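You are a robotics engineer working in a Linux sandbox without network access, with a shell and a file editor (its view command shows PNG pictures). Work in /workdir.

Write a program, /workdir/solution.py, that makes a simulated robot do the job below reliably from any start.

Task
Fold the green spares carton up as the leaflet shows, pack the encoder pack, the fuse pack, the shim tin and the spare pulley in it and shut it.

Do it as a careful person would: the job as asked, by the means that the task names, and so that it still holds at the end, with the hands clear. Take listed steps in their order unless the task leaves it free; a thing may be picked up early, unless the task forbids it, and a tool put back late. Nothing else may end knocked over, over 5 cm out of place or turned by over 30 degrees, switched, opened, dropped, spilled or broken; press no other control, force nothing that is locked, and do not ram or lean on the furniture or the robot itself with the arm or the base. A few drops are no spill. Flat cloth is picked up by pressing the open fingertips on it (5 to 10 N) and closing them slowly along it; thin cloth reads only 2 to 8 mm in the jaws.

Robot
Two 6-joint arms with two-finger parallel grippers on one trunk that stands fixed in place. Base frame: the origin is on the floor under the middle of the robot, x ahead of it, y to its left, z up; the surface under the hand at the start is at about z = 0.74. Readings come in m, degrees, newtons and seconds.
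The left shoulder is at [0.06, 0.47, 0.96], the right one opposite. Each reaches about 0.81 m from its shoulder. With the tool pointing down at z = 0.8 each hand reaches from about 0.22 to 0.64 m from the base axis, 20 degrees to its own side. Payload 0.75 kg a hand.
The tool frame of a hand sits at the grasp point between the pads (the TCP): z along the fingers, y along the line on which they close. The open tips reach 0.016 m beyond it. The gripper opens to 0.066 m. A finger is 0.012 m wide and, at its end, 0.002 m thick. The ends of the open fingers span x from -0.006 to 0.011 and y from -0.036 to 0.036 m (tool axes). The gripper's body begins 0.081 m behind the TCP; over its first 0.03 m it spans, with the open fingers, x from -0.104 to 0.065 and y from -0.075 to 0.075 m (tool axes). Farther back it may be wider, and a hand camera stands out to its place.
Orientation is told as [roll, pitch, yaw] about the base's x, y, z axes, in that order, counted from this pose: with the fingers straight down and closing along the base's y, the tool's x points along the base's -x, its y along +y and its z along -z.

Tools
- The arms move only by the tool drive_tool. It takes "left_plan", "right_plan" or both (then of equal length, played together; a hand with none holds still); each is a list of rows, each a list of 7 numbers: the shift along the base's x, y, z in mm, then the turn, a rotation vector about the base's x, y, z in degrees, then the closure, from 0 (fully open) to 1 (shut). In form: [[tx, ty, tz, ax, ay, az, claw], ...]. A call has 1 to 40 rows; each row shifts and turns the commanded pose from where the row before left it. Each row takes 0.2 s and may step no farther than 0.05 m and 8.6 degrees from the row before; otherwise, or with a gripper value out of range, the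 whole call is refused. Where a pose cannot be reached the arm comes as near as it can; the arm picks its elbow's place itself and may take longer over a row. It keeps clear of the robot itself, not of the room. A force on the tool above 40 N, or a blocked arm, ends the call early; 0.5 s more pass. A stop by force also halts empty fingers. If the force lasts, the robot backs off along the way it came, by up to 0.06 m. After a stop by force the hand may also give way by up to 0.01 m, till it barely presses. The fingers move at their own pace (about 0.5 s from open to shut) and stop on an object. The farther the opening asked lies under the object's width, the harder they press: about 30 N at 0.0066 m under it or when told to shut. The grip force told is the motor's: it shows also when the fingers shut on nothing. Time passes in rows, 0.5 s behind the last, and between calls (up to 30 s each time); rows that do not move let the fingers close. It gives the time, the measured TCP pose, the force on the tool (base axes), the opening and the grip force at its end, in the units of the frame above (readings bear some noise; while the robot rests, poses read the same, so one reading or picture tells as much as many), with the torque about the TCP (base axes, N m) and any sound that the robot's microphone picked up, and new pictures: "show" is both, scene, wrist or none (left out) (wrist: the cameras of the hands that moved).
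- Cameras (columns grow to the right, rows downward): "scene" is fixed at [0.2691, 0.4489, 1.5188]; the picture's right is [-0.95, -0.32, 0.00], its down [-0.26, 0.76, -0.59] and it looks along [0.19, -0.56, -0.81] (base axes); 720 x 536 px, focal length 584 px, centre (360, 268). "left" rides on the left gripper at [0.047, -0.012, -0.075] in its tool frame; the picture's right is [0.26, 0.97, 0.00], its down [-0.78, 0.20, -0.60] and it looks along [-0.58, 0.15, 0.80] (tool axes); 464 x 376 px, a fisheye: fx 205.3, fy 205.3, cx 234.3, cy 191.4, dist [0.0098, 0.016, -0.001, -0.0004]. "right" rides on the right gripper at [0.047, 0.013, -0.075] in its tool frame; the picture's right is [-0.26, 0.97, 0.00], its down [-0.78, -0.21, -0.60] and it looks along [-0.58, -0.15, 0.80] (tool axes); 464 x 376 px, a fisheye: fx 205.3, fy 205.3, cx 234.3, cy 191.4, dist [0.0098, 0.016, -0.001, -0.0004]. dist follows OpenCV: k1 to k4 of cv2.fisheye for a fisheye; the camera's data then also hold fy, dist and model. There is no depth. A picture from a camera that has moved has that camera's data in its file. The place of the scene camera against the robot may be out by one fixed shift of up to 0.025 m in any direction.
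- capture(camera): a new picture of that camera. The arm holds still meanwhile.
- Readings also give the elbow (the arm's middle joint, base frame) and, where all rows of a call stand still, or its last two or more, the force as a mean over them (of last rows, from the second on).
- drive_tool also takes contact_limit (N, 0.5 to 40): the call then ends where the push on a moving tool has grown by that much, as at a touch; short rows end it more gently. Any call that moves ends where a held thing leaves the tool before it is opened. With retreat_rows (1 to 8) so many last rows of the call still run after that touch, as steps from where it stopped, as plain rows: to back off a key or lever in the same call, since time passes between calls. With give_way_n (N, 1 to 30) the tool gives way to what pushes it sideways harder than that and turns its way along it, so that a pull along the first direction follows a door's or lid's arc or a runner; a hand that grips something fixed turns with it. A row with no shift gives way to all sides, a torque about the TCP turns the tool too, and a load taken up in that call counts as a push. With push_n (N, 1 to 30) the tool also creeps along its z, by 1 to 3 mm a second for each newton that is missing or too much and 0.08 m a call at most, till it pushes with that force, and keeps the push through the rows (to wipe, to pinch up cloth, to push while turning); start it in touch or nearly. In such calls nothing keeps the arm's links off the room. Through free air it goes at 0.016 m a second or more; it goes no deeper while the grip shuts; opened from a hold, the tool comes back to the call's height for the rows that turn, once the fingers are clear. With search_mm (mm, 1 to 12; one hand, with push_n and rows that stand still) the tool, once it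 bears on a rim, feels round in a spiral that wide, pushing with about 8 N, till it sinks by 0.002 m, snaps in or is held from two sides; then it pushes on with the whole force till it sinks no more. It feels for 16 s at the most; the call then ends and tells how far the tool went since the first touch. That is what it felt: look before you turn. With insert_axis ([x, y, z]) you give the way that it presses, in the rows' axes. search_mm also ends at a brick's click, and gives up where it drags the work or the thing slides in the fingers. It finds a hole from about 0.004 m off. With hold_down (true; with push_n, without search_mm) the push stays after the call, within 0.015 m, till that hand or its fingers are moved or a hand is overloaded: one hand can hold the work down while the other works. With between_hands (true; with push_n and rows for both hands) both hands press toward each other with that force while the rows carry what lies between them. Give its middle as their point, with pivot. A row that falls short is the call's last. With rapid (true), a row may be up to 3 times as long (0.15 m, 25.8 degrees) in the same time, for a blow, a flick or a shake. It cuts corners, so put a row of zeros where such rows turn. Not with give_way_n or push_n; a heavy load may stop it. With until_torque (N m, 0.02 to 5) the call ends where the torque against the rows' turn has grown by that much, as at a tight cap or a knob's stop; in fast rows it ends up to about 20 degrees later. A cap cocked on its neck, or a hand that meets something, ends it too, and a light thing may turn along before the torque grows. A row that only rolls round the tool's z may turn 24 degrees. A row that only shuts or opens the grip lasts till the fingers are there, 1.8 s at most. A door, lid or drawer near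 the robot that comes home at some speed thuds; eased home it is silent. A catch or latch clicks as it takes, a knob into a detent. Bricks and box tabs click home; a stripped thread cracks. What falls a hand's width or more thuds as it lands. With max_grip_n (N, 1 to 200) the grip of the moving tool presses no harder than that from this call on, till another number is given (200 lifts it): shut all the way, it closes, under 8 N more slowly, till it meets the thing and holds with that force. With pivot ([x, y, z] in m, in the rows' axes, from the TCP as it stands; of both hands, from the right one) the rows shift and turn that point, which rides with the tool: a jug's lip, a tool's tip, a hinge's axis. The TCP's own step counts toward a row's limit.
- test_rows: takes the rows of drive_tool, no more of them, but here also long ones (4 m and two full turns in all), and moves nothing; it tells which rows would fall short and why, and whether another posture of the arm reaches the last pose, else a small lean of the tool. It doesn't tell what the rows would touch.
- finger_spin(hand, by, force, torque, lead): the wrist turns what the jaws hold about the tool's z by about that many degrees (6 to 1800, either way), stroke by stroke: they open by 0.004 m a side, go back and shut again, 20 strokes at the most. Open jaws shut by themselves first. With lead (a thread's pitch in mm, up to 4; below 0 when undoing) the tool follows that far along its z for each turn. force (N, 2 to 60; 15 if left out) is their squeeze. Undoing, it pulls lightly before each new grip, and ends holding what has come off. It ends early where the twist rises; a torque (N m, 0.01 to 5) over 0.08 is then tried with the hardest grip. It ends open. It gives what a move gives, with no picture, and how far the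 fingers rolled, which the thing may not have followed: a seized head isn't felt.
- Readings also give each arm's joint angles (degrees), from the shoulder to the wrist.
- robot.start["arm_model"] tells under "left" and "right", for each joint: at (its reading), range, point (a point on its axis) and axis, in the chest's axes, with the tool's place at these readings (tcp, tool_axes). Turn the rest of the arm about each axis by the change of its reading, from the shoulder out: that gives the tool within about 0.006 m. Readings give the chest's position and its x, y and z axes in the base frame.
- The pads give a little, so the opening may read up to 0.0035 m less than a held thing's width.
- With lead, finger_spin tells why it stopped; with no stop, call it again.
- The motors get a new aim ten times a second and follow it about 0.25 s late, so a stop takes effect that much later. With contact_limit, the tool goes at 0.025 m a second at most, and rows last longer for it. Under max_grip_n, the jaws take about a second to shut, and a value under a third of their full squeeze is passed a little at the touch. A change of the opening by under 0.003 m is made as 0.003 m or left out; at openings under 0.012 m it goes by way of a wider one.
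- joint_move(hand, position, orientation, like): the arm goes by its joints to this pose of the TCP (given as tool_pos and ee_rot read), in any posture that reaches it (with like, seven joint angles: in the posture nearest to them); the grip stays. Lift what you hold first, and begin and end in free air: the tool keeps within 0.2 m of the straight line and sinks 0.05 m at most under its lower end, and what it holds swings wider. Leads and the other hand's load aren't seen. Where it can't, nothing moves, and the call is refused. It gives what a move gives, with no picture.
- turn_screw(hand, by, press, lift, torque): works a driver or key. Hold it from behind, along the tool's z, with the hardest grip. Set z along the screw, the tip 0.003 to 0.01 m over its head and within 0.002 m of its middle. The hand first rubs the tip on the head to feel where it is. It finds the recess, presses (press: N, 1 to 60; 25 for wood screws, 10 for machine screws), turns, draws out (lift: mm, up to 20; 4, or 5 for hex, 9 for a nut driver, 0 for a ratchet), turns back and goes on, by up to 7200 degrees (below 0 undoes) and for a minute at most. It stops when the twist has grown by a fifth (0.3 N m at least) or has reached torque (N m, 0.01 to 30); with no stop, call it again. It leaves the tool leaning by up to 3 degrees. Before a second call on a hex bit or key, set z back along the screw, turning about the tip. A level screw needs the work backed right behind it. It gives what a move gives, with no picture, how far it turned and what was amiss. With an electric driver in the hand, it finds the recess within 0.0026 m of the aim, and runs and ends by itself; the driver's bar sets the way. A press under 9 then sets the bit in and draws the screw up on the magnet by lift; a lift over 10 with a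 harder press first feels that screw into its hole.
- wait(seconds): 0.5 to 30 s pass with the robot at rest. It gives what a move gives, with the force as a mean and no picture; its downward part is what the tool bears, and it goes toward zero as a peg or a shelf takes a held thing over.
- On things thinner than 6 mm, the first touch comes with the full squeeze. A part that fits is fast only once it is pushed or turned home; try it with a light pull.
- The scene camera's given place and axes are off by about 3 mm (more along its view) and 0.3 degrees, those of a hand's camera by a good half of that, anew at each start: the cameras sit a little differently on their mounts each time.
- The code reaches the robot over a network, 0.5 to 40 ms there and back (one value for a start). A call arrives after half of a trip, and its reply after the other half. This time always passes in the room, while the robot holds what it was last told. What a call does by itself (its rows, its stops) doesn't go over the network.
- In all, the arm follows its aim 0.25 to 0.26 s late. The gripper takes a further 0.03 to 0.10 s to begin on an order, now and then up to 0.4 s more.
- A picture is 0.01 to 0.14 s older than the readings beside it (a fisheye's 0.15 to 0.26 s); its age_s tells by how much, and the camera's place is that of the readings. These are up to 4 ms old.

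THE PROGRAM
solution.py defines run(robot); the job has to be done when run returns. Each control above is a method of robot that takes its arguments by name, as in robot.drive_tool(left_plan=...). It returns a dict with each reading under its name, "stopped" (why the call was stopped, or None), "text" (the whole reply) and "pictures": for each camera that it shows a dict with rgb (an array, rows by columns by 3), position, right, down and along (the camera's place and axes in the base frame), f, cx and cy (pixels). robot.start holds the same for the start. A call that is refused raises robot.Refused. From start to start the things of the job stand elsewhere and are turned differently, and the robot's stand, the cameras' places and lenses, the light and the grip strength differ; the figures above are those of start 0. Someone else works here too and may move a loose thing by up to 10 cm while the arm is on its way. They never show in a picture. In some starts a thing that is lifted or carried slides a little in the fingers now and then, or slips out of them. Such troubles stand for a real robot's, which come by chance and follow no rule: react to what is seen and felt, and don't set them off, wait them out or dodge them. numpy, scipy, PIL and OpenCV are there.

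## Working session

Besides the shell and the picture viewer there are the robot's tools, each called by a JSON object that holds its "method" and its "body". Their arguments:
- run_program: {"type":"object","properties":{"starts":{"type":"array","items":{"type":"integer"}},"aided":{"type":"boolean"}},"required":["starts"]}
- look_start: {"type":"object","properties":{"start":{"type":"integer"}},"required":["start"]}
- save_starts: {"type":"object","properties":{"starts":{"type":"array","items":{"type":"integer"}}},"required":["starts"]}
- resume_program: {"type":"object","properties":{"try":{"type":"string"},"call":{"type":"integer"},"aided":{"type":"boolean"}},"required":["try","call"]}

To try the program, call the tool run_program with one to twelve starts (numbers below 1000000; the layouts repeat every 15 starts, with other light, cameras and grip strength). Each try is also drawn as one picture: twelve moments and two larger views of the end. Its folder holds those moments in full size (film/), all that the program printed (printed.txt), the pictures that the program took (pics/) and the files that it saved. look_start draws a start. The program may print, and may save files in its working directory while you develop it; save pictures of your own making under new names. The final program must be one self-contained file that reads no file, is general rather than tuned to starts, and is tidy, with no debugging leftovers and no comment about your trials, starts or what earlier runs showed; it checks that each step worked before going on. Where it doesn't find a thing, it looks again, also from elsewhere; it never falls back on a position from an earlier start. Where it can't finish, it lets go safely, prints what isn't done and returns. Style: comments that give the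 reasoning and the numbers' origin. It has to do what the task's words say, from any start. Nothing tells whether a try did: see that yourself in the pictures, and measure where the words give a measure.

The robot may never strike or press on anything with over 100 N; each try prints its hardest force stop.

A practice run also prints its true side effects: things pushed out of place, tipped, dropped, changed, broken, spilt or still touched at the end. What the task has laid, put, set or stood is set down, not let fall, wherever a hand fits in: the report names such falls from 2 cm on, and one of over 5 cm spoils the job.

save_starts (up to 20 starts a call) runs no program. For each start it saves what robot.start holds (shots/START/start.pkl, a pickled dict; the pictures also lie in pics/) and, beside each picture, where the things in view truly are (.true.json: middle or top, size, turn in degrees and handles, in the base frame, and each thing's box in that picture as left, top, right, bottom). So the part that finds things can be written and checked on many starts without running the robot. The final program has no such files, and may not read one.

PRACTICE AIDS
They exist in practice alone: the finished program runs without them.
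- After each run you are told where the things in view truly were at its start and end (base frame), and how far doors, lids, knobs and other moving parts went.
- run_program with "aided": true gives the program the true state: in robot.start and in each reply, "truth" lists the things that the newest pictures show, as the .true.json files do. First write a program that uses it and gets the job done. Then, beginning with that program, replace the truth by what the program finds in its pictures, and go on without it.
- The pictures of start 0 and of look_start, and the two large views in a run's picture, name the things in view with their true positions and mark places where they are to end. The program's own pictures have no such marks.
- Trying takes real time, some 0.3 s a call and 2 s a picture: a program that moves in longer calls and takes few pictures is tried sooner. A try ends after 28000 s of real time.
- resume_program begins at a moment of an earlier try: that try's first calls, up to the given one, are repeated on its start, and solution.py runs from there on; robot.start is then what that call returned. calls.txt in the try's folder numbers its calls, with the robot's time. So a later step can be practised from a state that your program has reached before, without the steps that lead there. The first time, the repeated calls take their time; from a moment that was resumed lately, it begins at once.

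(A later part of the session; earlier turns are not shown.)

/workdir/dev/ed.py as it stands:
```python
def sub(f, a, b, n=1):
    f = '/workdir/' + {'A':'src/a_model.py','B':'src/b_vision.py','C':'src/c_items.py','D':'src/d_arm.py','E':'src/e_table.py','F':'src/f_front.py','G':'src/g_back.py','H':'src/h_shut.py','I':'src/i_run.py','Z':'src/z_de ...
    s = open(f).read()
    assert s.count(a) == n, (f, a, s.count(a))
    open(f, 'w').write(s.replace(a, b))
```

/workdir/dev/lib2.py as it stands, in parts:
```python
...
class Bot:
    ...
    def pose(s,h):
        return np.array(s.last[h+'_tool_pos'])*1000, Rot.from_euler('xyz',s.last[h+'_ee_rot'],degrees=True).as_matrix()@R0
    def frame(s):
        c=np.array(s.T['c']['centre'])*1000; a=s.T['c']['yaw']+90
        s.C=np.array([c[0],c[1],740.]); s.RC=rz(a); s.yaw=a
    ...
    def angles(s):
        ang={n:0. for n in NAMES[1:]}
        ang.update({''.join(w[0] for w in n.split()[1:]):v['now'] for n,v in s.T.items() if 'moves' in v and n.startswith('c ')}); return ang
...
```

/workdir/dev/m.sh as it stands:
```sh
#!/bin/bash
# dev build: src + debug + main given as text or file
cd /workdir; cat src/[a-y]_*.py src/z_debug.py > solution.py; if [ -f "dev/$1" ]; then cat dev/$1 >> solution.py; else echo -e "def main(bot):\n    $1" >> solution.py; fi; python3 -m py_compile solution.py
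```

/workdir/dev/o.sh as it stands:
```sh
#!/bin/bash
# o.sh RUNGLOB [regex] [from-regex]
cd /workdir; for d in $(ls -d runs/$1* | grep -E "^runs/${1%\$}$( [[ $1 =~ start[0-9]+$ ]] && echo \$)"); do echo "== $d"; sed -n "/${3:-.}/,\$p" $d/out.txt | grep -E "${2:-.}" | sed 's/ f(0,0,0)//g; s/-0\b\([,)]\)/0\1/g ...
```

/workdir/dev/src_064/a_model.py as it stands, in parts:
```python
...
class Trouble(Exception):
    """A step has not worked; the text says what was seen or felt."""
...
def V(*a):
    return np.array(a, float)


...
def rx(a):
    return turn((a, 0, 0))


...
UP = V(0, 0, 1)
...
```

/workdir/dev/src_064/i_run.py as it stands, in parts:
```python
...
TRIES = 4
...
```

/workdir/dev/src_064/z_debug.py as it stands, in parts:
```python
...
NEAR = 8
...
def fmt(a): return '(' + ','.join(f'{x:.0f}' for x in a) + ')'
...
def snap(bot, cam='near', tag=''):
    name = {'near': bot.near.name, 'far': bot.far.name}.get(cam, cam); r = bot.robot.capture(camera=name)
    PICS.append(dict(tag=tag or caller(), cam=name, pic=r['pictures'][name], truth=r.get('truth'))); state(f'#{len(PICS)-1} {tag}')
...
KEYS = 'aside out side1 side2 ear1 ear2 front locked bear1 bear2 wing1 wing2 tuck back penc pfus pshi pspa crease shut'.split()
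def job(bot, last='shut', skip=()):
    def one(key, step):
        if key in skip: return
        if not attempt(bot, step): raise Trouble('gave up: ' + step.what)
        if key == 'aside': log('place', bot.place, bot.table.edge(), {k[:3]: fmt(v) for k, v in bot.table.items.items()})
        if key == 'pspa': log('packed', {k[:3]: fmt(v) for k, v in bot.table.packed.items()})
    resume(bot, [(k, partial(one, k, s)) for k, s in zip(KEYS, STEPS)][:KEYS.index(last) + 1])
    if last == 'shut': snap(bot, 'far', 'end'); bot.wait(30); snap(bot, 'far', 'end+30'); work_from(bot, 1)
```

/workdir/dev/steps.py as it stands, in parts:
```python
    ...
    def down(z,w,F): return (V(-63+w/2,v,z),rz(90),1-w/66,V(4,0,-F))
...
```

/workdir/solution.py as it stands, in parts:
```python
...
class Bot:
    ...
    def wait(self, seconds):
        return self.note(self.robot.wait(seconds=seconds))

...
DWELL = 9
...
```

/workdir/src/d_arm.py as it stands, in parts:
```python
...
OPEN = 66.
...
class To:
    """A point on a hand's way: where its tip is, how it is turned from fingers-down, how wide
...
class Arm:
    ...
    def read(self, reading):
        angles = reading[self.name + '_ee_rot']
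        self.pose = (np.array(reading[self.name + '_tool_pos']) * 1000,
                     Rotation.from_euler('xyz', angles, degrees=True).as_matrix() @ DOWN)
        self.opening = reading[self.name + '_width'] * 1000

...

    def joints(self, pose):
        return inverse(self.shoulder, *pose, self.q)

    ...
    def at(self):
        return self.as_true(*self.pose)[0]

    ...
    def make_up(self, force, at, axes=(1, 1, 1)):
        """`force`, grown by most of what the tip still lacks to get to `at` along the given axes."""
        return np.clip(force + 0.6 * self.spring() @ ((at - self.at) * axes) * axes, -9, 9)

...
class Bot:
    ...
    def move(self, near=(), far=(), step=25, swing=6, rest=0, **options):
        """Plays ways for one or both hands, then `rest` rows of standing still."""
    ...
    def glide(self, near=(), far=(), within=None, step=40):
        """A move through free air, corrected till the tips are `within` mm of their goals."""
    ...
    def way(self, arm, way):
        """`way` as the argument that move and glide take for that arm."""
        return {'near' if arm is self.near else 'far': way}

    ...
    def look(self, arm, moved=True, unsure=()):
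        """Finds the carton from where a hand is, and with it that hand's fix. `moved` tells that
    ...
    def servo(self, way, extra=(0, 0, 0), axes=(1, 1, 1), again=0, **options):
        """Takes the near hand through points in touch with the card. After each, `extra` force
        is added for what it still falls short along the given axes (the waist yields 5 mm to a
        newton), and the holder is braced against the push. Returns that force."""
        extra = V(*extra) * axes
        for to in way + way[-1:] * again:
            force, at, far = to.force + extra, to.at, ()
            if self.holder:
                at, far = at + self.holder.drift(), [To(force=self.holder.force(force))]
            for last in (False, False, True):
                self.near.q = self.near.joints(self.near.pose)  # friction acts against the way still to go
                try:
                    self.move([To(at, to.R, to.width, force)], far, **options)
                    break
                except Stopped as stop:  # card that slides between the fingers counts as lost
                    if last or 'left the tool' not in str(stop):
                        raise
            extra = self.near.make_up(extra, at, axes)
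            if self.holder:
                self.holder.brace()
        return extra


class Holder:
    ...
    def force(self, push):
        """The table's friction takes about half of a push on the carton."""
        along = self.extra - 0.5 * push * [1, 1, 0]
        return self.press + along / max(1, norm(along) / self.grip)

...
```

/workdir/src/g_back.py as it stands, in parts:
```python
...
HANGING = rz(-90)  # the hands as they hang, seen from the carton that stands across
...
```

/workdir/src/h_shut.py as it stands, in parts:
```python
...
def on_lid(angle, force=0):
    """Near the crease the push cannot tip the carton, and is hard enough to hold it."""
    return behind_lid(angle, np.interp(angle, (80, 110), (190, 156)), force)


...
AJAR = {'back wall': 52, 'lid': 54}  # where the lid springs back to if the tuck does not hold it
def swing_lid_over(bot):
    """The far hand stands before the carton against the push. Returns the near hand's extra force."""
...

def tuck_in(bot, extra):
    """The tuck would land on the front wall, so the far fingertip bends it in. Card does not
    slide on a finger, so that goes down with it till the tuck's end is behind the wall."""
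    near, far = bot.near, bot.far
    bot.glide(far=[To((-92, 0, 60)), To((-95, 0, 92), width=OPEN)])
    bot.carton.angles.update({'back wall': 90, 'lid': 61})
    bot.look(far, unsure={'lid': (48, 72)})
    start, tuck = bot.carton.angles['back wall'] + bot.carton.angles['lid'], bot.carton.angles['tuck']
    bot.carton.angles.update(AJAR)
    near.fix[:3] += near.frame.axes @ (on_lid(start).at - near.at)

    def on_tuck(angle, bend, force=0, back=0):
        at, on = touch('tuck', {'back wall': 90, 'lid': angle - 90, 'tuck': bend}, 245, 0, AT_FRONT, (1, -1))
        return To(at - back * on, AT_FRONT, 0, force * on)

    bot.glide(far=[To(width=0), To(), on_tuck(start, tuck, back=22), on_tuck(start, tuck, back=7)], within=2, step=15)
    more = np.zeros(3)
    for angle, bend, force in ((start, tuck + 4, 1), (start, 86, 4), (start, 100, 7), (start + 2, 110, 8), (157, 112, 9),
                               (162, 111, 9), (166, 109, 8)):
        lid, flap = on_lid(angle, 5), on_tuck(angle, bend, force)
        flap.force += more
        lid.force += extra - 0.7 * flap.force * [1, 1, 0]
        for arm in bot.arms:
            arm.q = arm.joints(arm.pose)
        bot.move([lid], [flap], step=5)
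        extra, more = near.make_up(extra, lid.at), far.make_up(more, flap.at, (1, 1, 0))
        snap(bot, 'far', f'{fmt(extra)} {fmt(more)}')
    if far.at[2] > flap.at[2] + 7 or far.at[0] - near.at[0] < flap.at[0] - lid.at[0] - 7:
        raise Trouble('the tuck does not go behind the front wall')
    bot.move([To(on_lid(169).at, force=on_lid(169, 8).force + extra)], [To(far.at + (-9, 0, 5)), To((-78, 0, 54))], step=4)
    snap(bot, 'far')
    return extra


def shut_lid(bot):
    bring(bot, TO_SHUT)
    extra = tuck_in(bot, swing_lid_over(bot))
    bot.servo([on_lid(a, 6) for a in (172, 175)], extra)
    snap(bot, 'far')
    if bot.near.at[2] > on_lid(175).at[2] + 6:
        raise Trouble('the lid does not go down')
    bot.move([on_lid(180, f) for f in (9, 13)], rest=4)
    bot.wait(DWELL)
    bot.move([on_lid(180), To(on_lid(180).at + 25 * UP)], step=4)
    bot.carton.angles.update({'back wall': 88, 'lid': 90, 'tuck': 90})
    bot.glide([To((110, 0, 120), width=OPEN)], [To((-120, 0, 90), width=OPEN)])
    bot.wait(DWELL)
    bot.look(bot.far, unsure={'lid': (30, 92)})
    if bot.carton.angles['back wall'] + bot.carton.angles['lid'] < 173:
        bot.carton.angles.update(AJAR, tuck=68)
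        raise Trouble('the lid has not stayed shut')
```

```bash
cd /workdir; W=200 dev/o.sh 065 "1918|Again" | sed -E 's/ fix\([^)]*\)//; s/(lbe|wt|iw|llw|rlw)=[0-9~]+ //g' | cut -c1-170; python3 - <<'E'
exec(open('/workdir/dev/ed.py').read())
s=open('src/h_shut.py').read()
a=s.index("    for angle, bend, force in ((start"); b=s.index("def shut_lid")
s=s[:a]+'''    for angle, bend, force in ((start, tuck + 4, 1), (start, 84, 3), (start, 96, 4.5), (start + 1, 106, 6), (156, 112, 7),
                               (161, 111, 7), (166, 109, 7)):
        lid, flap = on_lid(angle), on_tuck(angle, bend, force)
        flap.force += more + 0.25 * force * UP
        lid.force = extra - V(flap.force[0] + 2, flap.force[1], 4.5 + 0.7 * force)  # or the back wall gives way
        for arm in bot.arms:
            arm.q = arm.joints(arm.pose)
        bot.move([lid], [flap], step=5)
        extra, more = near.make_up(extra, lid.at, (1, 1, 0)), far.make_up(more, flap.at, (1, 1, 0))
        snap(bot, 'far', f'{fmt(extra)} {fmt(more)}')
    if far.at[2] > flap.at[2] + 7 or far.at[0] - near.at[0] < flap.at[0] - lid.at[0] - 7:
        raise Trouble('the tuck does not go behind the front wall')
    bot.move([To(on_lid(169).at, force=on_lid(169, 9).force + extra)], [To(far.at + (-9, 0, 5)), To((-78, 0, 54))], step=4)
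    snap(bot, 'far')
    return extra


'''+s[b:]
open('src/h_shut.py','w').write(s)
E
dev/m.sh "job(bot)"; cat > dev/tk.sh <<'E'
#!/bin/bash
cd /workdir; W=200 dev/o.sh $1 "tuck_in|shut_lid|>>|Again|FAIL|CRASH" "${3:-.}" | sed -E 's/ fix\([^)]*\)//; s/(lbe|rbe|wt|iw|llw|rlw)=[0-9~]+ //g; s/est None//; s/ w0\/[0-9]+//g; s/tuck_in://; s/!!NEAR.*//' | head -${2:-32} | cut -c1-150
E
chmod +x dev/tk.sh
```

```text
== runs/065_start13
   >> #2 tuck_in:1918 r m0.87 true (391,-24,88) est (1.1,-1.1,-1.0)  rbe=97 bw=91 l=62 lf=65
Again Trying to shut the lid: the tuck does not go behind the front wall shut_lid:1948 tuck_in:1940
   >> #16 tuck_in:1918 r m0.88 true (384,-23,90) est (3.8,-0.7,-1.1)  rbe=91~100 bw=85 l=71 lf=66
Again Trying to shut the lid: the lid has not stayed shut shut_lid:1962
Again Trying to shut the lid: the carton does not look as expected shut_lid:1948 swing_lid_over:1900 get_behind_lid:1868
Again Trying to shut the lid: stopped in row 2 (left hand): the force on the tool passed its limit at 40 N (the readings are from after the stop); the commanded pose is n
```

{"method": "resume_program", "body": {"try": "064_start13", "call": 519, "aided": true}}

```text
start 13: the program ran to its end; ended at 1124 s after 159 calls; force stops 2, the hardest at 40 N; side effects: none; picture: runs/066_start13/film.png
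truly, at the start (base frame, m): green spares carton middle [0.401, -0.005, 0.741], turned -90.0 degrees; encoder pack middle [0.282, 0.165, 0.749], turned -58.0 degrees; green spares carton inside top [0.403, -0.005, 0.743], turned -90.0 degrees; fuse pack middle [0.343, -0.231, 0.749], turned -85.0 degrees; shim tin middle [0.512, -0.162, 0.749], turned 178.0 degrees; spare pulley middle [0.508, 0.212, 0.748], turned -80.0 degrees; green spares carton left front ear middle [0.315, 0.108, 0.741], turned to -0.0 degrees (shut 90.0, open 0.0); green spares carton left side middle [0.4, 0.109, 0.741], turned to 0.0 degrees (shut 90.0, open 0.0); green spares carton front wall middle [0.318, -0.005, 0.741], turned to -0.0 degrees (shut 90.0, open 0.0); green spares carton wall top middle [0.293, -0.005, 0.741], turned to -0.0 degrees (shut 90.0, open 0.0); green spares carton inner wall middle [0.269, -0.005, 0.741], turned to 0.0 degrees (shut 90.0, open 0.0); green spares carton left back ear middle [0.483, 0.109, 0.741], turned to 0.0 degrees (shut 90.0, open 0.0); green spares carton right front ear middle [0.316, -0.118, 0.741], turned to -0.0 degrees (shut 90.0, open 0.0); green spares carton right side middle [0.402, -0.118, 0.741], turned to 0.0 degrees (shut 90.0, open 0.0); yellow tray middle [0.405, 0.32, 0.752], turned -180.0 degrees; green spares carton back wall middle [0.484, -0.004, 0.741], turned to -0.0 degrees (shut 90.0, open 0.0)
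truly, at the end (base frame, m): green spares carton middle [0.408, -0.13, 0.741], turned 13.0 degrees; encoder pack middle [0.363, -0.156, 0.752], turned 101.0 degrees; green spares carton inside top [0.407, -0.128, 0.743], turned 13.0 degrees; fuse pack middle [0.461, -0.123, 0.752], turned 111.0 degrees; shim tin middle [0.403, -0.109, 0.752], turned -81.0 degrees; spare pulley middle [0.422, -0.16, 0.751], turned 34.0 degrees; green spares carton lid middle [0.385, -0.028, 0.825], turned to 41.5 degrees (shut 90.0, open 0.0); green spares carton back wall middle [0.39, -0.053, 0.755], turned to 39.3 degrees (shut 90.0, open 0.0); green spares carton right lid wing middle [0.469, -0.024, 0.83], turned to 103.0 degrees (shut 90.0, open 0.0); green spares carton left back ear middle [0.33, -0.087, 0.762], turned to 88.8 degrees (shut 90.0, open 0.0); green spares carton lid flap middle [0.386, -0.035, 0.887], turned to 74.7 degrees (shut 90.0, open 0.0); green spares carton right side middle [0.496, -0.109, 0.763], turned to 91.8 degrees (shut 90.0, open 0.0); green spares carton wall top middle [0.421, -0.187, 0.785], turned to 80.6 degrees (shut 90.0, open 0.0); green spares carton inner wall middle [0.42, -0.183, 0.764], turned to 98.3 degrees (shut 90.0, open 0.0); green spares carton left lid wing middle [0.305, -0.062, 0.83], turned to 96.6 degrees (shut 90.0, open 0.0); green spares carton left side middle [0.319, -0.15, 0.763], turned to 91.7 degrees (shut 90.0, open 0.0)
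truly, parts that move: green spares carton left front ear turns from 90 (shut) to 0 (open) degrees: -0 at the start, -0 to -0 on the way, -0 at the end; green spares carton left side turns from 90 (shut) to 0 (open) degrees: 0 at the start, 0 to 91.7 on the way, 91.7 at the end; green spares carton front wall turns from 90 (shut) to 0 (open) degrees: -0 at the start, -0 to 90.6 on the way, 89.4 at the end; green spares carton wall top turns from 90 (shut) to 0 (open) degrees: -0 at the start, -0 to 86.2 on the way, 80.6 at the end; green spares carton inner wall turns from 90 (shut) to 0 (open) degrees: 0 at the start, 0 to 99.3 on the way, 98.3 at the end; green spares carton left back ear turns from 90 (shut) to 0 (open) degrees: 0 at the start, 0 to 93.1 on the way, 88.8 at the end; green spares carton right front ear turns from 90 (shut) to 0 (open) degrees: -0 at the start, -0 to -0 on the way, -0 at the end; green spares carton right side turns from 90 (shut) to 0 (open) degrees: 0 at the start, 0 to 91.9 on the way, 91.8 at the end
```

```bash
cd /workdir; dev/tk.sh 066 34
```

```text
== runs/066_start13
   >> #0 get_behind_lid:1868 l m0.87 true (387,-22,88) est (-0.7,-2.4,-0.5)  bw=48 l=22 lf=65
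   >> #1 swing_lid_over:1902 r m0.89 true (387,-22,88) est (-0.5,-2.5,-0.5)  bw=48 l=22 lf=65
[947] 1916 R(-95,0,92) e(0.4,-0.1,-0.4) F(5,-6,-5) w66/0 
   >> #2 1918 r m0.88 true (392,-23,87) est (0.9,-1.9,-0.1)  bw=91 l=63 lf=65
[950] 1927 R(-68,0,84) e(-0.7,0.2,0.3) F(-5,3,5) 
[950] 1936 L(16,-1,67) e(-0.5,-0.7,-1.3) f(-4,-4,-5) F(6,8,5) R(-63,-1,76) e(-1.2,-0.6,-0.9) f(1,0,-1) F(-5,4,4) 
   >> #3 (-1,-3,0) (1,0,0) true (392,-23,87)   bw=90 l=65 lf=71
[952] 1936 L(16,-1,67) e(-0.3,-0.7,-1.3) f(-6,-2,-6) F(1,-3,0) R(-56,-1,72) e(0.6,-0.7,0.2) f(4,0,-1) F(-6,4,2) 
   >> #4 (0,-2,0) (0,0,0) true (392,-23,87)   bw=90 l=65 lf=91
[952] 1936 L(15,0,67) e(-0.8,0.3,-1.1) f(-6,-3,-7) F(-4,-6,-1) R(-49,2,70) e(2.6,2.4,1.3) f(4,0,0) F(-7,4,4) 
   >> #5 (1,-2,0) (-2,1,0) true (393,-21,88)   bw=84 l=73 lf=92
[953] 1936 L(16,2,66) e(0.0,1.7,-1.6) f(-6,-2,-8) F(-3,-3,1) R(-43,5,68) e(5.6,4.7,3.0) f(4,1,1) F(-8,3,3) 
   >> #6 (0,-3,0) (-5,2,0) true (392,-14,88)   bw=85 l=76 lf=91
[954] 1936 L(18,-1,67) e(2.2,-1.4,-0.8) f(-5,-4,-9) F(4,7,1) R(-41,3,67) e(4.5,3.3,2.9) f(2,2,2) F(-6,5,4) 
   >> #7 (-2,-3,0) (-7,3,0) true (394,-10,88)   bw=85 l=76 lf=84
[955] 1936 L(17,-3,65) e(3.2,-3.1,1.3) f(-3,-6,-9) F(10,12,15) R(-44,1,60) e(3.7,1.3,5.7) f(0,3,2) F(-2,-1,7) 
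   >> #8 (-3,-4,0) (-9,4,0) true (395,-10,88)   bw=85 l=77 lf=83
[956] 1936 L(16,-10,65) e(4.0,-9.9,5.4) f(-3,-8,-9) F(8,12,16) R(-50,-1,49) e(-0.5,-1.3,4.1) f(-2,4,2) F(-4,0,8) 
   >> #9 (0,-1,0) (-9,5,0) true (401,-12,87)   bw=85 l=77 lf=84
[958] 1941 L(12,-3,53) e(0.5,-2.6,-3.6) f(-2,-1,-9) F(-1,-2,6) R(-77,1,55) e(1.2,1.2,0.8) F(5,-5,-5) 
   >> #10  true (396,-10,86)   bw=91 l=82 lf=50
[959] shut_lid:1949 L(12,-2,53) e(1.3,-1.7,-1.1) f(-1,-1,-6) F(-2,-2,0) 
[960] shut_lid:1949 L(12,-1,51) e(1.7,-1.2,-0.4) f(0,0,-5) F(-1,-2,8) 
   >> #11  true (396,-10,86)   bw=91 l=84 lf=43
[962] shut_lid:1953 L(13,-1,47) e(2.3,-1.1,-0.2) f(0,0,-13) F(0,-1,17) 
[974] shut_lid:1955 L(12,0,70) e(1.7,-0.2,-2.5) F(1,0,-4) 
[975] shut_lid:1957 L(112,0,119) e(1.9,-0.1,-0.6) F(-6,-8,-4) w66/0 R(-120,-1,91) e(-0.1,-1.1,1.0) F(3,-6,-5) w66/0 
   >> #12 shut_lid:1959 r m0.63 true (396,-10,86) est (0.7,-8.2,-0.4)  bw=52~88 l=52~29 lf=24~90
Again Trying to shut the lid: the lid has not stayed shut shut_lid:1962
   >> #15 grip_front:1628 r m0.70 true (396,-10,86) est (-0.7,3.5,0.7)  bw=52 l=52 lf=24~68
   >> #16 bring:1658 r m0.77 true (386,-26,89) est (-1.2,4.6,1.3)  bw=51 l=52 lf=24~68
   >> #17 get_behind_lid:1868 l m0.58 true (386,-26,89) est (-1.3,6.2,0.4)  bw=51~60 l=52~42 lf=24~68
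   >> #18 swing_lid_over:1902 r m0.79 true (386,-26,89) est (-1.1,5.7,0.4)  bw=51~59 l=52~42 lf=24~68
```

```bash
cd /workdir; python3 - <<'E'
exec(open('/workdir/dev/ed.py').read())
sub('D',"""                self.near.q = self.near.joints(self.near.pose)  # friction acts against the way still to go
""","""                self.near.set_out()
""")
sub('D',"""    def joints(self, pose):""","""    def set_out(self, push=(0, 0, 0)):
        \"\"\"Friction will act against the way still to go from here, and against a push (mm).\"\"\"
        self.q = self.joints((self.pose[0] - self.frame.axes @ push, self.pose[1]))

    def joints(self, pose):""")
sub('H',"""        for arm in bot.arms:
            arm.q = arm.joints(arm.pose)
""","""        near.set_out((-5, 0, -5))
        far.set_out()
""")
E
dev/m.sh "job(bot)"; python3 dev/rl.py "'066',2,{'lid':(48,72),'tuck':(10,85)}" "'065',16,{'lid':(48,72),'tuck':(10,85)}"; W=200 dev/o.sh 066 "1918|Again" | sed -E 's/ fix\([^)]*\)//; s/(lbe|wt|iw|llw|rlw)=[0-9~]+ //g' | cut -c1-170
```

```text
066 2 m0.87 0.4s [-2.5 -1.6 -0.2  0.2  3.2  0.3] [ 0.7 -2.5 -0.2] {'lid': (64, 63), 'tuck': (73, 65)}
065 16 m0.82 0.4s [-0.7 -0.3  0.7 -0.1  2.7 -0.1] [ 3.8 -2.6 -1.1] {'lid': (66, 71), 'tuck': (81, 66)}
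== runs/066_start13
   >> #2 tuck_in:1918 r m0.88 true (392,-23,87) est (0.9,-1.9,-0.1)  rbe=97 bw=91 l=63 lf=65
Again Trying to shut the lid: the lid has not stayed shut shut_lid:1962
Again Trying to shut the lid: stopped in row 1 (left hand): the force on the tool passed its limit at 40 N (the readings are from after the stop); the commanded pose is n
Again Trying to shut the lid: stopped in row 2 (left hand): the force on the tool passed its limit at 40 N (the readings are from after the stop); the commanded pose is n
   >> #31 tuck_in:1918 r m0.52 true (404,-46,87) est (-6.8,21.6,1.3)  rbe=115~100 bw=70~89 l=63~45 lf=24~63
Again Trying to shut the lid: the tuck does not go behind the front wall shut_lid:1948 tuck_in:1940
```

View /tmp/m.png

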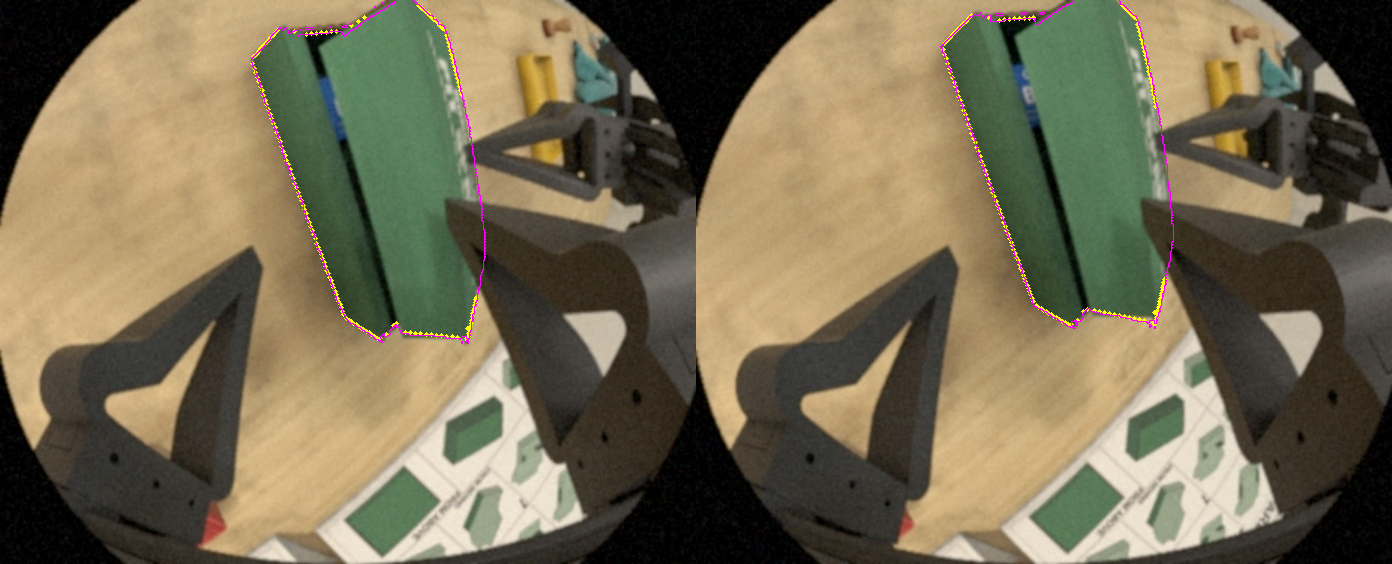

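```bash
cd /workdir; python3 - <<'E'
exec(open('/workdir/dev/ed.py').read())
sub('H',"unsure={'lid': (48, 72)})","unsure={'lid': (48, 72), 'tuck': (8, 68)})")
sub('Z',"def job(bot, last='shut', skip=()):\n","def job(bot, last='shut', skip=(), tries=4):\n    global TRIES; TRIES = tries\n")
E
dev/m.sh "job(bot, tries=1)"
```

```text
(no output)
```

{"method": "resume_program", "body": {"try": "064_start13", "call": 519, "aided": true}}

```text
start 13: the program ran to its end; ended at 957 s after 37 calls; force stops 0; side effects: kit box lid is still touched; kit box flap is still touched; picture: runs/067_start13/film.png
truly, at the start (base frame, m): green spares carton middle [0.401, -0.005, 0.741], turned -90.0 degrees; encoder pack middle [0.282, 0.165, 0.749], turned -58.0 degrees; green spares carton inside top [0.403, -0.005, 0.743], turned -90.0 degrees; fuse pack middle [0.343, -0.231, 0.749], turned -85.0 degrees; shim tin middle [0.512, -0.162, 0.749], turned 178.0 degrees; spare pulley middle [0.508, 0.212, 0.748], turned -80.0 degrees; green spares carton left front ear middle [0.315, 0.108, 0.741], turned to -0.0 degrees (shut 90.0, open 0.0); green spares carton left side middle [0.4, 0.109, 0.741], turned to 0.0 degrees (shut 90.0, open 0.0); green spares carton front wall middle [0.318, -0.005, 0.741], turned to -0.0 degrees (shut 90.0, open 0.0); green spares carton wall top middle [0.293, -0.005, 0.741], turned to -0.0 degrees (shut 90.0, open 0.0); green spares carton inner wall middle [0.269, -0.005, 0.741], turned to 0.0 degrees (shut 90.0, open 0.0); green spares carton left back ear middle [0.483, 0.109, 0.741], turned to 0.0 degrees (shut 90.0, open 0.0); green spares carton right front ear middle [0.316, -0.118, 0.741], turned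 to -0.0 degrees (shut 90.0, open 0.0); green spares carton right side middle [0.402, -0.118, 0.741], turned to 0.0 degrees (shut 90.0, open 0.0); yellow tray middle [0.405, 0.32, 0.752], turned -180.0 degrees; green spares carton back wall middle [0.484, -0.004, 0.741], turned to -0.0 degrees (shut 90.0, open 0.0)
truly, at the end (base frame, m): green spares carton lid flap middle [0.395, -0.065, 0.789], turned to 61.7 degrees (shut 90.0, open 0.0); green spares carton lid middle [0.401, 0.001, 0.794], turned to 80.1 degrees (shut 90.0, open 0.0); green spares carton wall top middle [0.395, -0.061, 0.785], turned to 81.7 degrees (shut 90.0, open 0.0); green spares carton front wall middle [0.395, -0.065, 0.763], turned to 90.6 degrees (shut 90.0, open 0.0); green spares carton inner wall middle [0.396, -0.058, 0.764], turned to 97.3 degrees (shut 90.0, open 0.0); green spares carton back wall middle [0.406, 0.057, 0.763], turned to 90.6 degrees (shut 90.0, open 0.0); green spares carton left lid wing middle [0.316, 0.004, 0.779], turned to 96.6 degrees (shut 90.0, open 0.0); green spares carton left side middle [0.31, 0.004, 0.763], turned to 91.7 degrees (shut 90.0, open 0.0); scrap tray middle [0.505, -0.32, 0.754], turned -90.0 degrees; yellow tray middle [0.405, 0.32, 0.752], turned -180.0 degrees; carton leaflet middle [0.807, -0.03, 0.873], turned -91.0 degrees; roller spacer middle [0.455, -0.48, 0.807], turned -90.0 degrees; roller pulley middle [0.455, -0.48, 0.787], turned -90.0 degrees; roller bearing middle [0.455, -0.48, 0.774], turned -90.0 degrees; green wheel middle [0.455, -0.48, 0.826], turned -90.0 degrees; roller spacer middle [0.455, -0.48, 0.845], turned -90.0 degrees
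truly, parts that move: green spares carton left front ear turns from 90 (shut) to 0 (open) degrees: -0 at the start, -0 to -0 on the way, -0 at the end; green spares carton left side turns from 90 (shut) to 0 (open) degrees: 0 at the start, 0 to 91.7 on the way, 91.7 at the end; green spares carton front wall turns from 90 (shut) to 0 (open) degrees: -0 at the start, -0 to 90.6 on the way, 90.6 at the end; green spares carton wall top turns from 90 (shut) to 0 (open) degrees: -0 at the start, -0 to 81.7 on the way, 81.7 at the end; green spares carton inner wall turns from 90 (shut) to 0 (open) degrees: 0 at the start, 0 to 97.3 on the way, 97.3 at the end; green spares carton left back ear turns from 90 (shut) to 0 (open) degrees: 0 at the start, 0 to 92.6 on the way, 90.2 at the end; green spares carton right front ear turns from 90 (shut) to 0 (open) degrees: -0 at the start, -0 to -0 on the way, -0 at the end; green spares carton right side turns from 90 (shut) to 0 (open) degrees: 0 at the start, 0 to 91.7 on the way, 91.7 at the end
```

```bash
cd /workdir; dev/tk.sh 067 30 "#2 "
```

```text
== runs/067_start13
   >> #2 1922 r m0.87 true (391,-26,88) est (1.4,-0.9,-0.6)  bw=91 l=61 lf=63
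[950] 1931 R(-65,1,89) e(0.0,1.0,-0.5) F(-5,4,4) 
[951] 1940 L(17,0,69) e(-0.2,-0.0,-1.3) f(-3,-3,-5) F(5,5,5) R(-60,0,81) e(-1.1,0.3,-0.6) f(1,0,0) F(-5,5,3) 
   >> #3 (-1,-3,1) (1,-1,0) true (391,-26,88)   bw=90 l=63 lf=71
[952] 1940 L(17,0,69) e(-0.4,0.1,-1.8) f(-6,-2,-6) F(8,5,5) R(-55,-1,78) e(-0.4,-0.5,0.2) f(4,-1,-1) F(-7,5,3) 
   >> #4 (0,-3,1) (1,-1,0) true (391,-26,88)   bw=90 l=64 lf=86
[953] 1940 L(13,8,66) e(-4.5,7.8,-4.9) f(-8,-2,-7) F(10,7,5) R(-48,0,77) e(3.0,-0.4,2.3) f(6,-1,-1) F(-9,3,4) 
   >> #5 (-1,-4,1) (-2,1,0) true (388,-22,88)   bw=89 l=72 lf=82
[954] 1940 L(18,-1,65) e(0.7,-0.6,-5.1) f(-7,-5,-8) F(6,8,4) R(-42,3,73) e(5.1,2.9,2.1) f(4,1,0) F(-6,4,2) 
   >> #6 (-1,-4,1) (-5,3,0) true (390,-16,87)   bw=86 l=77 lf=75
[955] 1940 L(18,-3,64) e(2.9,-3.2,-3.4) f(-5,-7,-9) F(7,10,8) R(-41,3,72) e(5.2,2.6,7.7) f(2,3,2) F(-8,3,12) 
   >> #7 (-2,-4,1) (-9,5,0) true (391,-15,87)   bw=85 l=78 lf=74
[956] 1940 L(32,-23,58) e(18.2,-22.6,-5.6) f(-2,-9,-9) F(5,7,6) R(-44,9,53) e(3.8,9.1,-1.1) f(-2,5,2) F(1,-1,4) 
   >> #8 (-6,-3,1) (-7,2,0) true (400,-5,85)   bw=87 l=82 lf=62
[957] 1940 L(24,-18,57) e(11.5,-18.3,-2.2) f(-8,-5,-9) F(9,3,6) R(-45,8,48) e(4.1,7.7,2.7) f(0,2,2) F(-6,4,9) 
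   >> #9 (-6,-1,1) (-7,0,0) true (400,-4,85)   bw=91 l=80 lf=62
Again Trying to shut the lid: the tuck does not go behind the front wall shut_lid:1952 1944
FAIL gave up: shut the lid 2194
```

```bash
cd /workdir; python3 - <<'E'
exec(open('/workdir/dev/ed.py').read())
s=open('src/h_shut.py').read()
a=s.index("def tuck_in"); b=s.index("def shut_lid")
s=s[:a]+'''def tuck_in(bot, extra):
    """The tuck would land on the front wall. So the far fingers, leaning so that their face is
    upright, push its end in and guide it down. If it still meets the wall, they push farther."""
    near, far = bot.near, bot.far
    bot.glide(far=[To((-92, 0, 60)), To((-95, 0, 92), HANGING @ rx(24), OPEN)])
    bot.carton.angles.update({'back wall': 90, 'lid': 61})
    bot.look(far, unsure={'lid': (48, 72), 'tuck': (8, 68)})
    start, more = bot.carton.angles['back wall'] + bot.carton.angles['lid'], np.zeros(3)
    bot.carton.angles.update(AJAR)
    near.fix[:3] += near.frame.axes @ (on_lid(start).at - near.at)

    def both(angle, press, u, z, push):
        """The near hand takes all of the push, or the back wall gives way."""
        nonlocal extra, more
        lid, face = on_lid(angle), To((u, 0, z), force=more + (push, 0, 0))
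        lid.force = extra - face.force - (1.5, 0, press)
        near.set_out((-5, 0, -5 * np.sign(press)))
        far.set_out()
        bot.move([lid], [face], step=5)
        extra, more = near.make_up(extra, lid.at, (1, 1, 0)), far.make_up(more, face.at, (1, 1, 0))
        snap(bot, 'far', f'{fmt(extra)} {fmt(more)}')
        return near.at[2] - lid.at[2]

    extra = extra * [1, 1, 0]
    bot.glide(far=[To(width=0), To(), To((-90, 0, 62)), To((-77, 0, 58))], within=2, step=15)
    for u, push in ((-68, 0.5), (-60, 2.5)):
        both(start, 2, u, 57, push)
    for u in (-49, -45, -41):
        for short in (5, 0, 0):
            both(min(start, 152), 2, u - short, 55, 4)
        both(159, 9, u, 49, 4)
        if any(both(168, press, u - 1, 48, 4) < 3 for press in (10, 14, 18)):
            break
        both(150, -1, u - 2, 57, 4)
    else:
        raise Trouble('the tuck does not go behind the front wall')
    bot.move([To(on_lid(170).at, force=on_lid(170, 7).force)], [To(far.at + (-9, 0, 5)), To((-78, 0, 54))], step=4)
    snap(bot, 'far')


'''+s[b:]
open('src/h_shut.py','w').write(s)
sub('H',"(190, 156)","(190, 163)")
sub('H',"""    extra = tuck_in(bot, swing_lid_over(bot))
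    bot.servo([on_lid(a, 6) for a in (172, 175)], extra)
""","""    tuck_in(bot, swing_lid_over(bot))
    bot.servo([on_lid(a, 6) for a in (172, 175)])
""")
E
dev/m.sh "job(bot, tries=1)"
```

```text
(no output)
```

{"method": "resume_program", "body": {"try": "064_start13", "call": 519, "aided": true}}

```text
start 13: the program ran to its end; ended at 1019 s after 53 calls; force stops 0; side effects: none; picture: runs/068_start13/film.png
truly, at the start (base frame, m): green spares carton middle [0.401, -0.005, 0.741], turned -90.0 degrees; encoder pack middle [0.282, 0.165, 0.749], turned -58.0 degrees; green spares carton inside top [0.403, -0.005, 0.743], turned -90.0 degrees; fuse pack middle [0.343, -0.231, 0.749], turned -85.0 degrees; shim tin middle [0.512, -0.162, 0.749], turned 178.0 degrees; spare pulley middle [0.508, 0.212, 0.748], turned -80.0 degrees; green spares carton left front ear middle [0.315, 0.108, 0.741], turned to -0.0 degrees (shut 90.0, open 0.0); green spares carton left side middle [0.4, 0.109, 0.741], turned to 0.0 degrees (shut 90.0, open 0.0); green spares carton front wall middle [0.318, -0.005, 0.741], turned to -0.0 degrees (shut 90.0, open 0.0); green spares carton wall top middle [0.293, -0.005, 0.741], turned to -0.0 degrees (shut 90.0, open 0.0); green spares carton inner wall middle [0.269, -0.005, 0.741], turned to 0.0 degrees (shut 90.0, open 0.0); green spares carton left back ear middle [0.483, 0.109, 0.741], turned to 0.0 degrees (shut 90.0, open 0.0); green spares carton right front ear middle [0.316, -0.118, 0.741], turned to -0.0 degrees (shut 90.0, open 0.0); green spares carton right side middle [0.402, -0.118, 0.741], turned to 0.0 degrees (shut 90.0, open 0.0); yellow tray middle [0.405, 0.32, 0.752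], turned -180.0 degrees; green spares carton back wall middle [0.484, -0.004, 0.741], turned to -0.0 degrees (shut 90.0, open 0.0)
truly, at the end (base frame, m): green spares carton inside top [0.384, -0.02, 0.743], turned -2.0 degrees; green spares carton wall top middle [0.382, -0.081, 0.785], turned to 81.7 degrees (shut 90.0, open 0.0); green spares carton front wall middle [0.382, -0.084, 0.763], turned to 89.4 degrees (shut 90.0, open 0.0); green spares carton inner wall middle [0.382, -0.077, 0.764], turned to 97.3 degrees (shut 90.0, open 0.0); green spares carton lid flap middle [0.382, -0.072, 0.761], turned to 83.8 degrees (shut 90.0, open 0.0); yellow tray middle [0.405, 0.32, 0.752], turned -180.0 degrees; scrap tray middle [0.505, -0.32, 0.754], turned -90.0 degrees; green spares carton back wall middle [0.386, 0.04, 0.763], turned to 87.3 degrees (shut 90.0, open 0.0); green spares carton lid middle [0.384, -0.015, 0.781], turned to 95.7 degrees (shut 90.0, open 0.0); green spares carton right side middle [0.475, -0.026, 0.763], turned to 91.7 degrees (shut 90.0, open 0.0); green spares carton left lid wing middle [0.299, -0.014, 0.766], turned to 96.6 degrees (shut 90.0, open 0.0); green spares carton left side middle [0.293, -0.019, 0.763], turned to 91.7 degrees (shut 90.0, open 0.0); green wheel middle [0.455, -0.48, 0.901], turned -90.0 degrees; roller spacer middle [0.455, -0.48, 0.92], turned -90.0 degrees; roller bearing middle [0.455, -0.48, 0.937], turned -90.0 degrees; orange wheel middle [0.455, -0.48, 0.863], turned -90.0 degrees
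truly, parts that move: green spares carton left front ear turns from 90 (shut) to 0 (open) degrees: -0 at the start, -0 to -0 on the way, -0 at the end; green spares carton left side turns from 90 (shut) to 0 (open) degrees: 0 at the start, 0 to 91.7 on the way, 91.7 at the end; green spares carton front wall turns from 90 (shut) to 0 (open) degrees: -0 at the start, -0 to 89.4 on the way, 89.4 at the end; green spares carton wall top turns from 90 (shut) to 0 (open) degrees: -0 at the start, -0 to 81.7 on the way, 81.7 at the end; green spares carton inner wall turns from 90 (shut) to 0 (open) degrees: 0 at the start, 0 to 97.3 on the way, 97.3 at the end; green spares carton left back ear turns from 90 (shut) to 0 (open) degrees: 0 at the start, 0 to 91.2 on the way, 89.5 at the end; green spares carton right front ear turns from 90 (shut) to 0 (open) degrees: -0 at the start, -0 to -0 on the way, -0 at the end; green spares carton right side turns from 90 (shut) to 0 (open) degrees: 0 at the start, 0 to 91.7 on the way, 91.7 at the end
```

```bash
cd /workdir; sed -i 's/"tuck_in|/"both:|tuck_in|/; s/s\/tuck_in:\/\//s\/(tuck_in|both):\/\//' dev/tk.sh; dev/tk.sh 068 44 "#2 "
```

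```text
== runs/068_start13
   >> #2 1922 r m0.69 true (390,-22,88) est (-0.2,-0.4,0.2)  bw=91 l=62 lf=65
[950] 1940 R(-77,0,59) e(-0.3,0.2,0.6) F(-4,5,2) 
[951] 1934 L(10,-1,71) e(0.1,-0.9,-0.2) f(-2,-2,-2) F(6,6,3) R(-69,0,56) e(-0.8,-0.3,-0.6) F(-6,6,1) 
   >> #3 (0,-2,0) (1,0,0) true (390,-23,88)   bw=91 l=62 lf=68
[952] 1934 L(8,-3,73) e(-1.1,-2.9,1.7) f(-4,-2,-2) F(7,2,5) R(-63,-2,55) e(-3.5,-2.4,-2.3) f(3,0,0) F(-10,4,0) 
   >> #4 (3,0,0) (2,-1,0) true (392,-25,88)   bw=91 l=60 lf=83
[953] 1934 L(7,-3,74) e(-3.9,-2.6,0.7) f(-4,1,-2) F(1,-7,4) R(-53,0,55) e(1.2,-0.3,0.5) f(6,-1,0) F(-9,4,0) 
   >> #5 (9,4,0) (1,0,0) true (391,-27,88)   bw=91 l=58 lf=104
[954] 1934 L(8,-1,74) e(-2.9,-1.2,0.4) f(3,4,-2) F(0,-5,6) R(-47,2,54) e(1.9,1.5,-1.0) f(5,0,0) F(-10,4,0) 
   >> #6 (9,7,0) (0,0,0) true (390,-27,87)   bw=90 l=59 lf=112
[955] 1934 L(9,0,72) e(-1.6,0.3,-1.8) f(3,7,-2) F(-1,-6,6) R(-46,3,55) e(3.1,3.1,-0.0) f(4,0,0) F(-2,0,-5) 
   >> #7 (9,8,0) (-1,0,0) true (389,-27,87)   bw=88 l=63 lf=112
[956] 1934 L(10,4,63) e(2.3,4.1,-5.1) f(4,8,-9) F(-1,-7,12) R(-48,4,47) e(1.4,3.6,-2.0) f(3,0,0) F(-2,0,0) 
   >> #8 (4,4,0) (0,-1,0) true (386,-25,88)   bw=85 l=75 lf=107
[957] 1934 L(9,8,49) e(3.6,8.1,-10.7) f(-2,5,-10) F(6,-1,10) R(-52,0,45) e(-1.9,0.0,-2.7) f(4,-1,0) F(0,-3,0) 
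   >> #9 (-6,-3,0) (1,-2,0) true (385,-23,88)   bw=87 l=90 lf=95
[959] 1952 L(6,8,46) e(1.6,8.4,-11.0) f(-1,0,-7) F(5,5,4) R(-77,0,55) e(0.6,-0.2,0.6) F(6,-6,-4) 
   >> #10  true (384,-23,88)   bw=87 l=91 lf=88
[960] shut_lid:1959 L(6,6,47) e(1.8,6.3,-8.8) f(-1,0,-6) F(1,2,-3) 
[960] shut_lid:1959 L(5,1,50) e(1.7,0.9,-2.2) f(-1,-1,-4) F(0,0,-3) 
   >> #11  true (385,-23,88)   bw=87 l=92 lf=88
[962] shut_lid:1963 L(6,1,41) e(2.8,1.3,-6.4) f(0,0,-13) F(2,1,14) 
[974] shut_lid:1965 L(3,1,71) e(-0.3,1.0,-1.6) F(-2,-2,-6) 
[976] shut_lid:1967 L(111,-1,120) e(0.7,-0.5,0.5) F(-6,-8,-3) w66/0 R(-121,-1,91) e(-0.7,-1.3,0.6) F(5,-6,-5) w66/0 
   >> #12 shut_lid:1969 r m0.87 true (384,-22,88) est (4.4,0.3,-0.2)  bw=87 l=96~91 lf=84~90
   >> #13 end true (384,-22,88)   bw=87 l=96 lf=84
   >> #14 end+30 true (384,-22,88)   bw=87 l=96 lf=84
```

```bash
cd /workdir; python3 - <<'E'
exec(open('/workdir/dev/ed.py').read())
sub('H',"        nonlocal extra, more\n","        nonlocal more\n")
sub('H',"lid.force = extra - face.force - (1.5, 0, press)","lid.force = extra * [1, 1, 0] - face.force - (1, 0, press)")
sub('H',"extra, more = near.make_up(extra, lid.at, (1, 1, 0)), far.make_up(more, face.at, (1, 1, 0))","more = far.make_up(more, face.at, (1, 1, 0))")
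sub('H',"    extra = extra * [1, 1, 0]\n","")
sub('H',"both(168, press, u - 1, 48, 4) < 3 for press in (10, 14, 18)","both(172, press, u - 2, 48, 4) < 3 for press in (7, 12, 17)")
sub('H',"To(on_lid(170).at, force=on_lid(170, 7).force)","on_lid(174, 6)")
sub('H',"""    bot.servo([on_lid(a, 6) for a in (172, 175)])
    snap(bot, 'far')
    if bot.near.at[2] > on_lid(175).at[2] + 6:
        raise Trouble('the lid does not go down')
    bot.move([on_lid(180, f) for f in (9, 13)], rest=4)
    bot.wait(DWELL)
""","""    bot.near.set_out(-5 * UP)
    bot.move([on_lid(181, 8)], step=4, rest=2)
    snap(bot, 'far')
    bot.wait(DWELL)
""")
E
dev/m.sh "job(bot, tries=1)"; sed -i 's/for u in (-49, -45, -41)/for u in (-61, -48, -44)/' solution.py
```

```text
(no output)
```

{"method": "resume_program", "body": {"try": "064_start13", "call": 519, "aided": true}}

```text
start 13: the program ran to its end; ended at 967 s after 56 calls; force stops 1, the hardest at 41 N; side effects: kit box lid is still touched; kit box flap is still touched; picture: runs/069_start13/film.png
truly, at the start (base frame, m): green spares carton middle [0.401, -0.005, 0.741], turned -90.0 degrees; encoder pack middle [0.282, 0.165, 0.749], turned -58.0 degrees; green spares carton inside top [0.403, -0.005, 0.743], turned -90.0 degrees; fuse pack middle [0.343, -0.231, 0.749], turned -85.0 degrees; shim tin middle [0.512, -0.162, 0.749], turned 178.0 degrees; spare pulley middle [0.508, 0.212, 0.748], turned -80.0 degrees; green spares carton left front ear middle [0.315, 0.108, 0.741], turned to -0.0 degrees (shut 90.0, open 0.0); green spares carton left side middle [0.4, 0.109, 0.741], turned to 0.0 degrees (shut 90.0, open 0.0); green spares carton front wall middle [0.318, -0.005, 0.741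], turned to -0.0 degrees (shut 90.0, open 0.0); green spares carton wall top middle [0.293, -0.005, 0.741], turned to -0.0 degrees (shut 90.0, open 0.0); green spares carton inner wall middle [0.269, -0.005, 0.741], turned to 0.0 degrees (shut 90.0, open 0.0); green spares carton left back ear middle [0.483, 0.109, 0.741], turned to 0.0 degrees (shut 90.0, open 0.0); green spares carton right front ear middle [0.316, -0.118, 0.741], turned to -0.0 degrees (shut 90.0, open 0.0); green spares carton right side middle [0.402, -0.118, 0.741], turned to 0.0 degrees (shut 90.0, open 0.0); yellow tray middle [0.405, 0.32, 0.752], turned -180.0 degrees; green spares carton back wall middle [0.484, -0.004, 0.741], turned to -0.0 degrees (shut 90.0, open 0.0)
truly, at the end (base frame, m): green spares carton middle [0.39, -0.039, 0.741], turned 1.0 degrees; encoder pack middle [0.343, -0.049, 0.752], turned 90.0 degrees; spare pulley middle [0.399, -0.061, 0.751], turned 23.0 degrees; green spares carton wall top middle [0.391, -0.098, 0.785], turned to 81.7 degrees (shut 90.0, open 0.0); green spares carton lid middle [0.39, -0.024, 0.813], turned to 63.2 degrees (shut 90.0, open 0.0); green spares carton lid flap middle [0.391, -0.075, 0.824], turned to 111.7 degrees (shut 90.0, open 0.0); green spares carton inner wall middle [0.391, -0.094, 0.764], turned to 97.2 degrees (shut 90.0, open 0.0); green spares carton front wall middle [0.391, -0.101, 0.763], turned to 89.4 degrees (shut 90.0, open 0.0); green spares carton back wall middle [0.39, 0.024, 0.763], turned to 86.7 degrees (shut 90.0, open 0.0); green spares carton left lid wing middle [0.305, -0.035, 0.801], turned to 96.5 degrees (shut 90.0, open 0.0); green spares carton left side middle [0.3, -0.04, 0.763], turned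 to 91.7 degrees (shut 90.0, open 0.0); scrap tray middle [0.505, -0.32, 0.754], turned -90.0 degrees; yellow tray middle [0.405, 0.32, 0.752], turned -180.0 degrees; roller spacer middle [0.455, -0.48, 0.807], turned -90.0 degrees; roller pulley middle [0.455, -0.48, 0.787], turned -90.0 degrees; roller bearing middle [0.455, -0.48, 0.774], turned -90.0 degrees
truly, parts that move: green spares carton left front ear turns from 90 (shut) to 0 (open) degrees: -0 at the start, -0 to -0 on the way, -0 at the end; green spares carton left side turns from 90 (shut) to 0 (open) degrees: 0 at the start, 0 to 91.7 on the way, 91.7 at the end; green spares carton front wall turns from 90 (shut) to 0 (open) degrees: -0 at the start, -0 to 89.4 on the way, 89.4 at the end; green spares carton wall top turns from 90 (shut) to 0 (open) degrees: -0 at the start, -0 to 81.7 on the way, 81.7 at the end; green spares carton inner wall turns from 90 (shut) to 0 (open) degrees: 0 at the start, 0 to 97.2 on the way, 97.2 at the end; green spares carton left back ear turns from 90 (shut) to 0 (open) degrees: 0 at the start, 0 to 96.9 on the way, 91.1 at the end; green spares carton right front ear turns from 90 (shut) to 0 (open) degrees: -0 at the start, -0 to -0 on the way, -0 at the end; green spares carton right side turns from 90 (shut) to 0 (open) degrees: 0 at the start, 0 to 91.7 on the way, 91.7 at the end
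```

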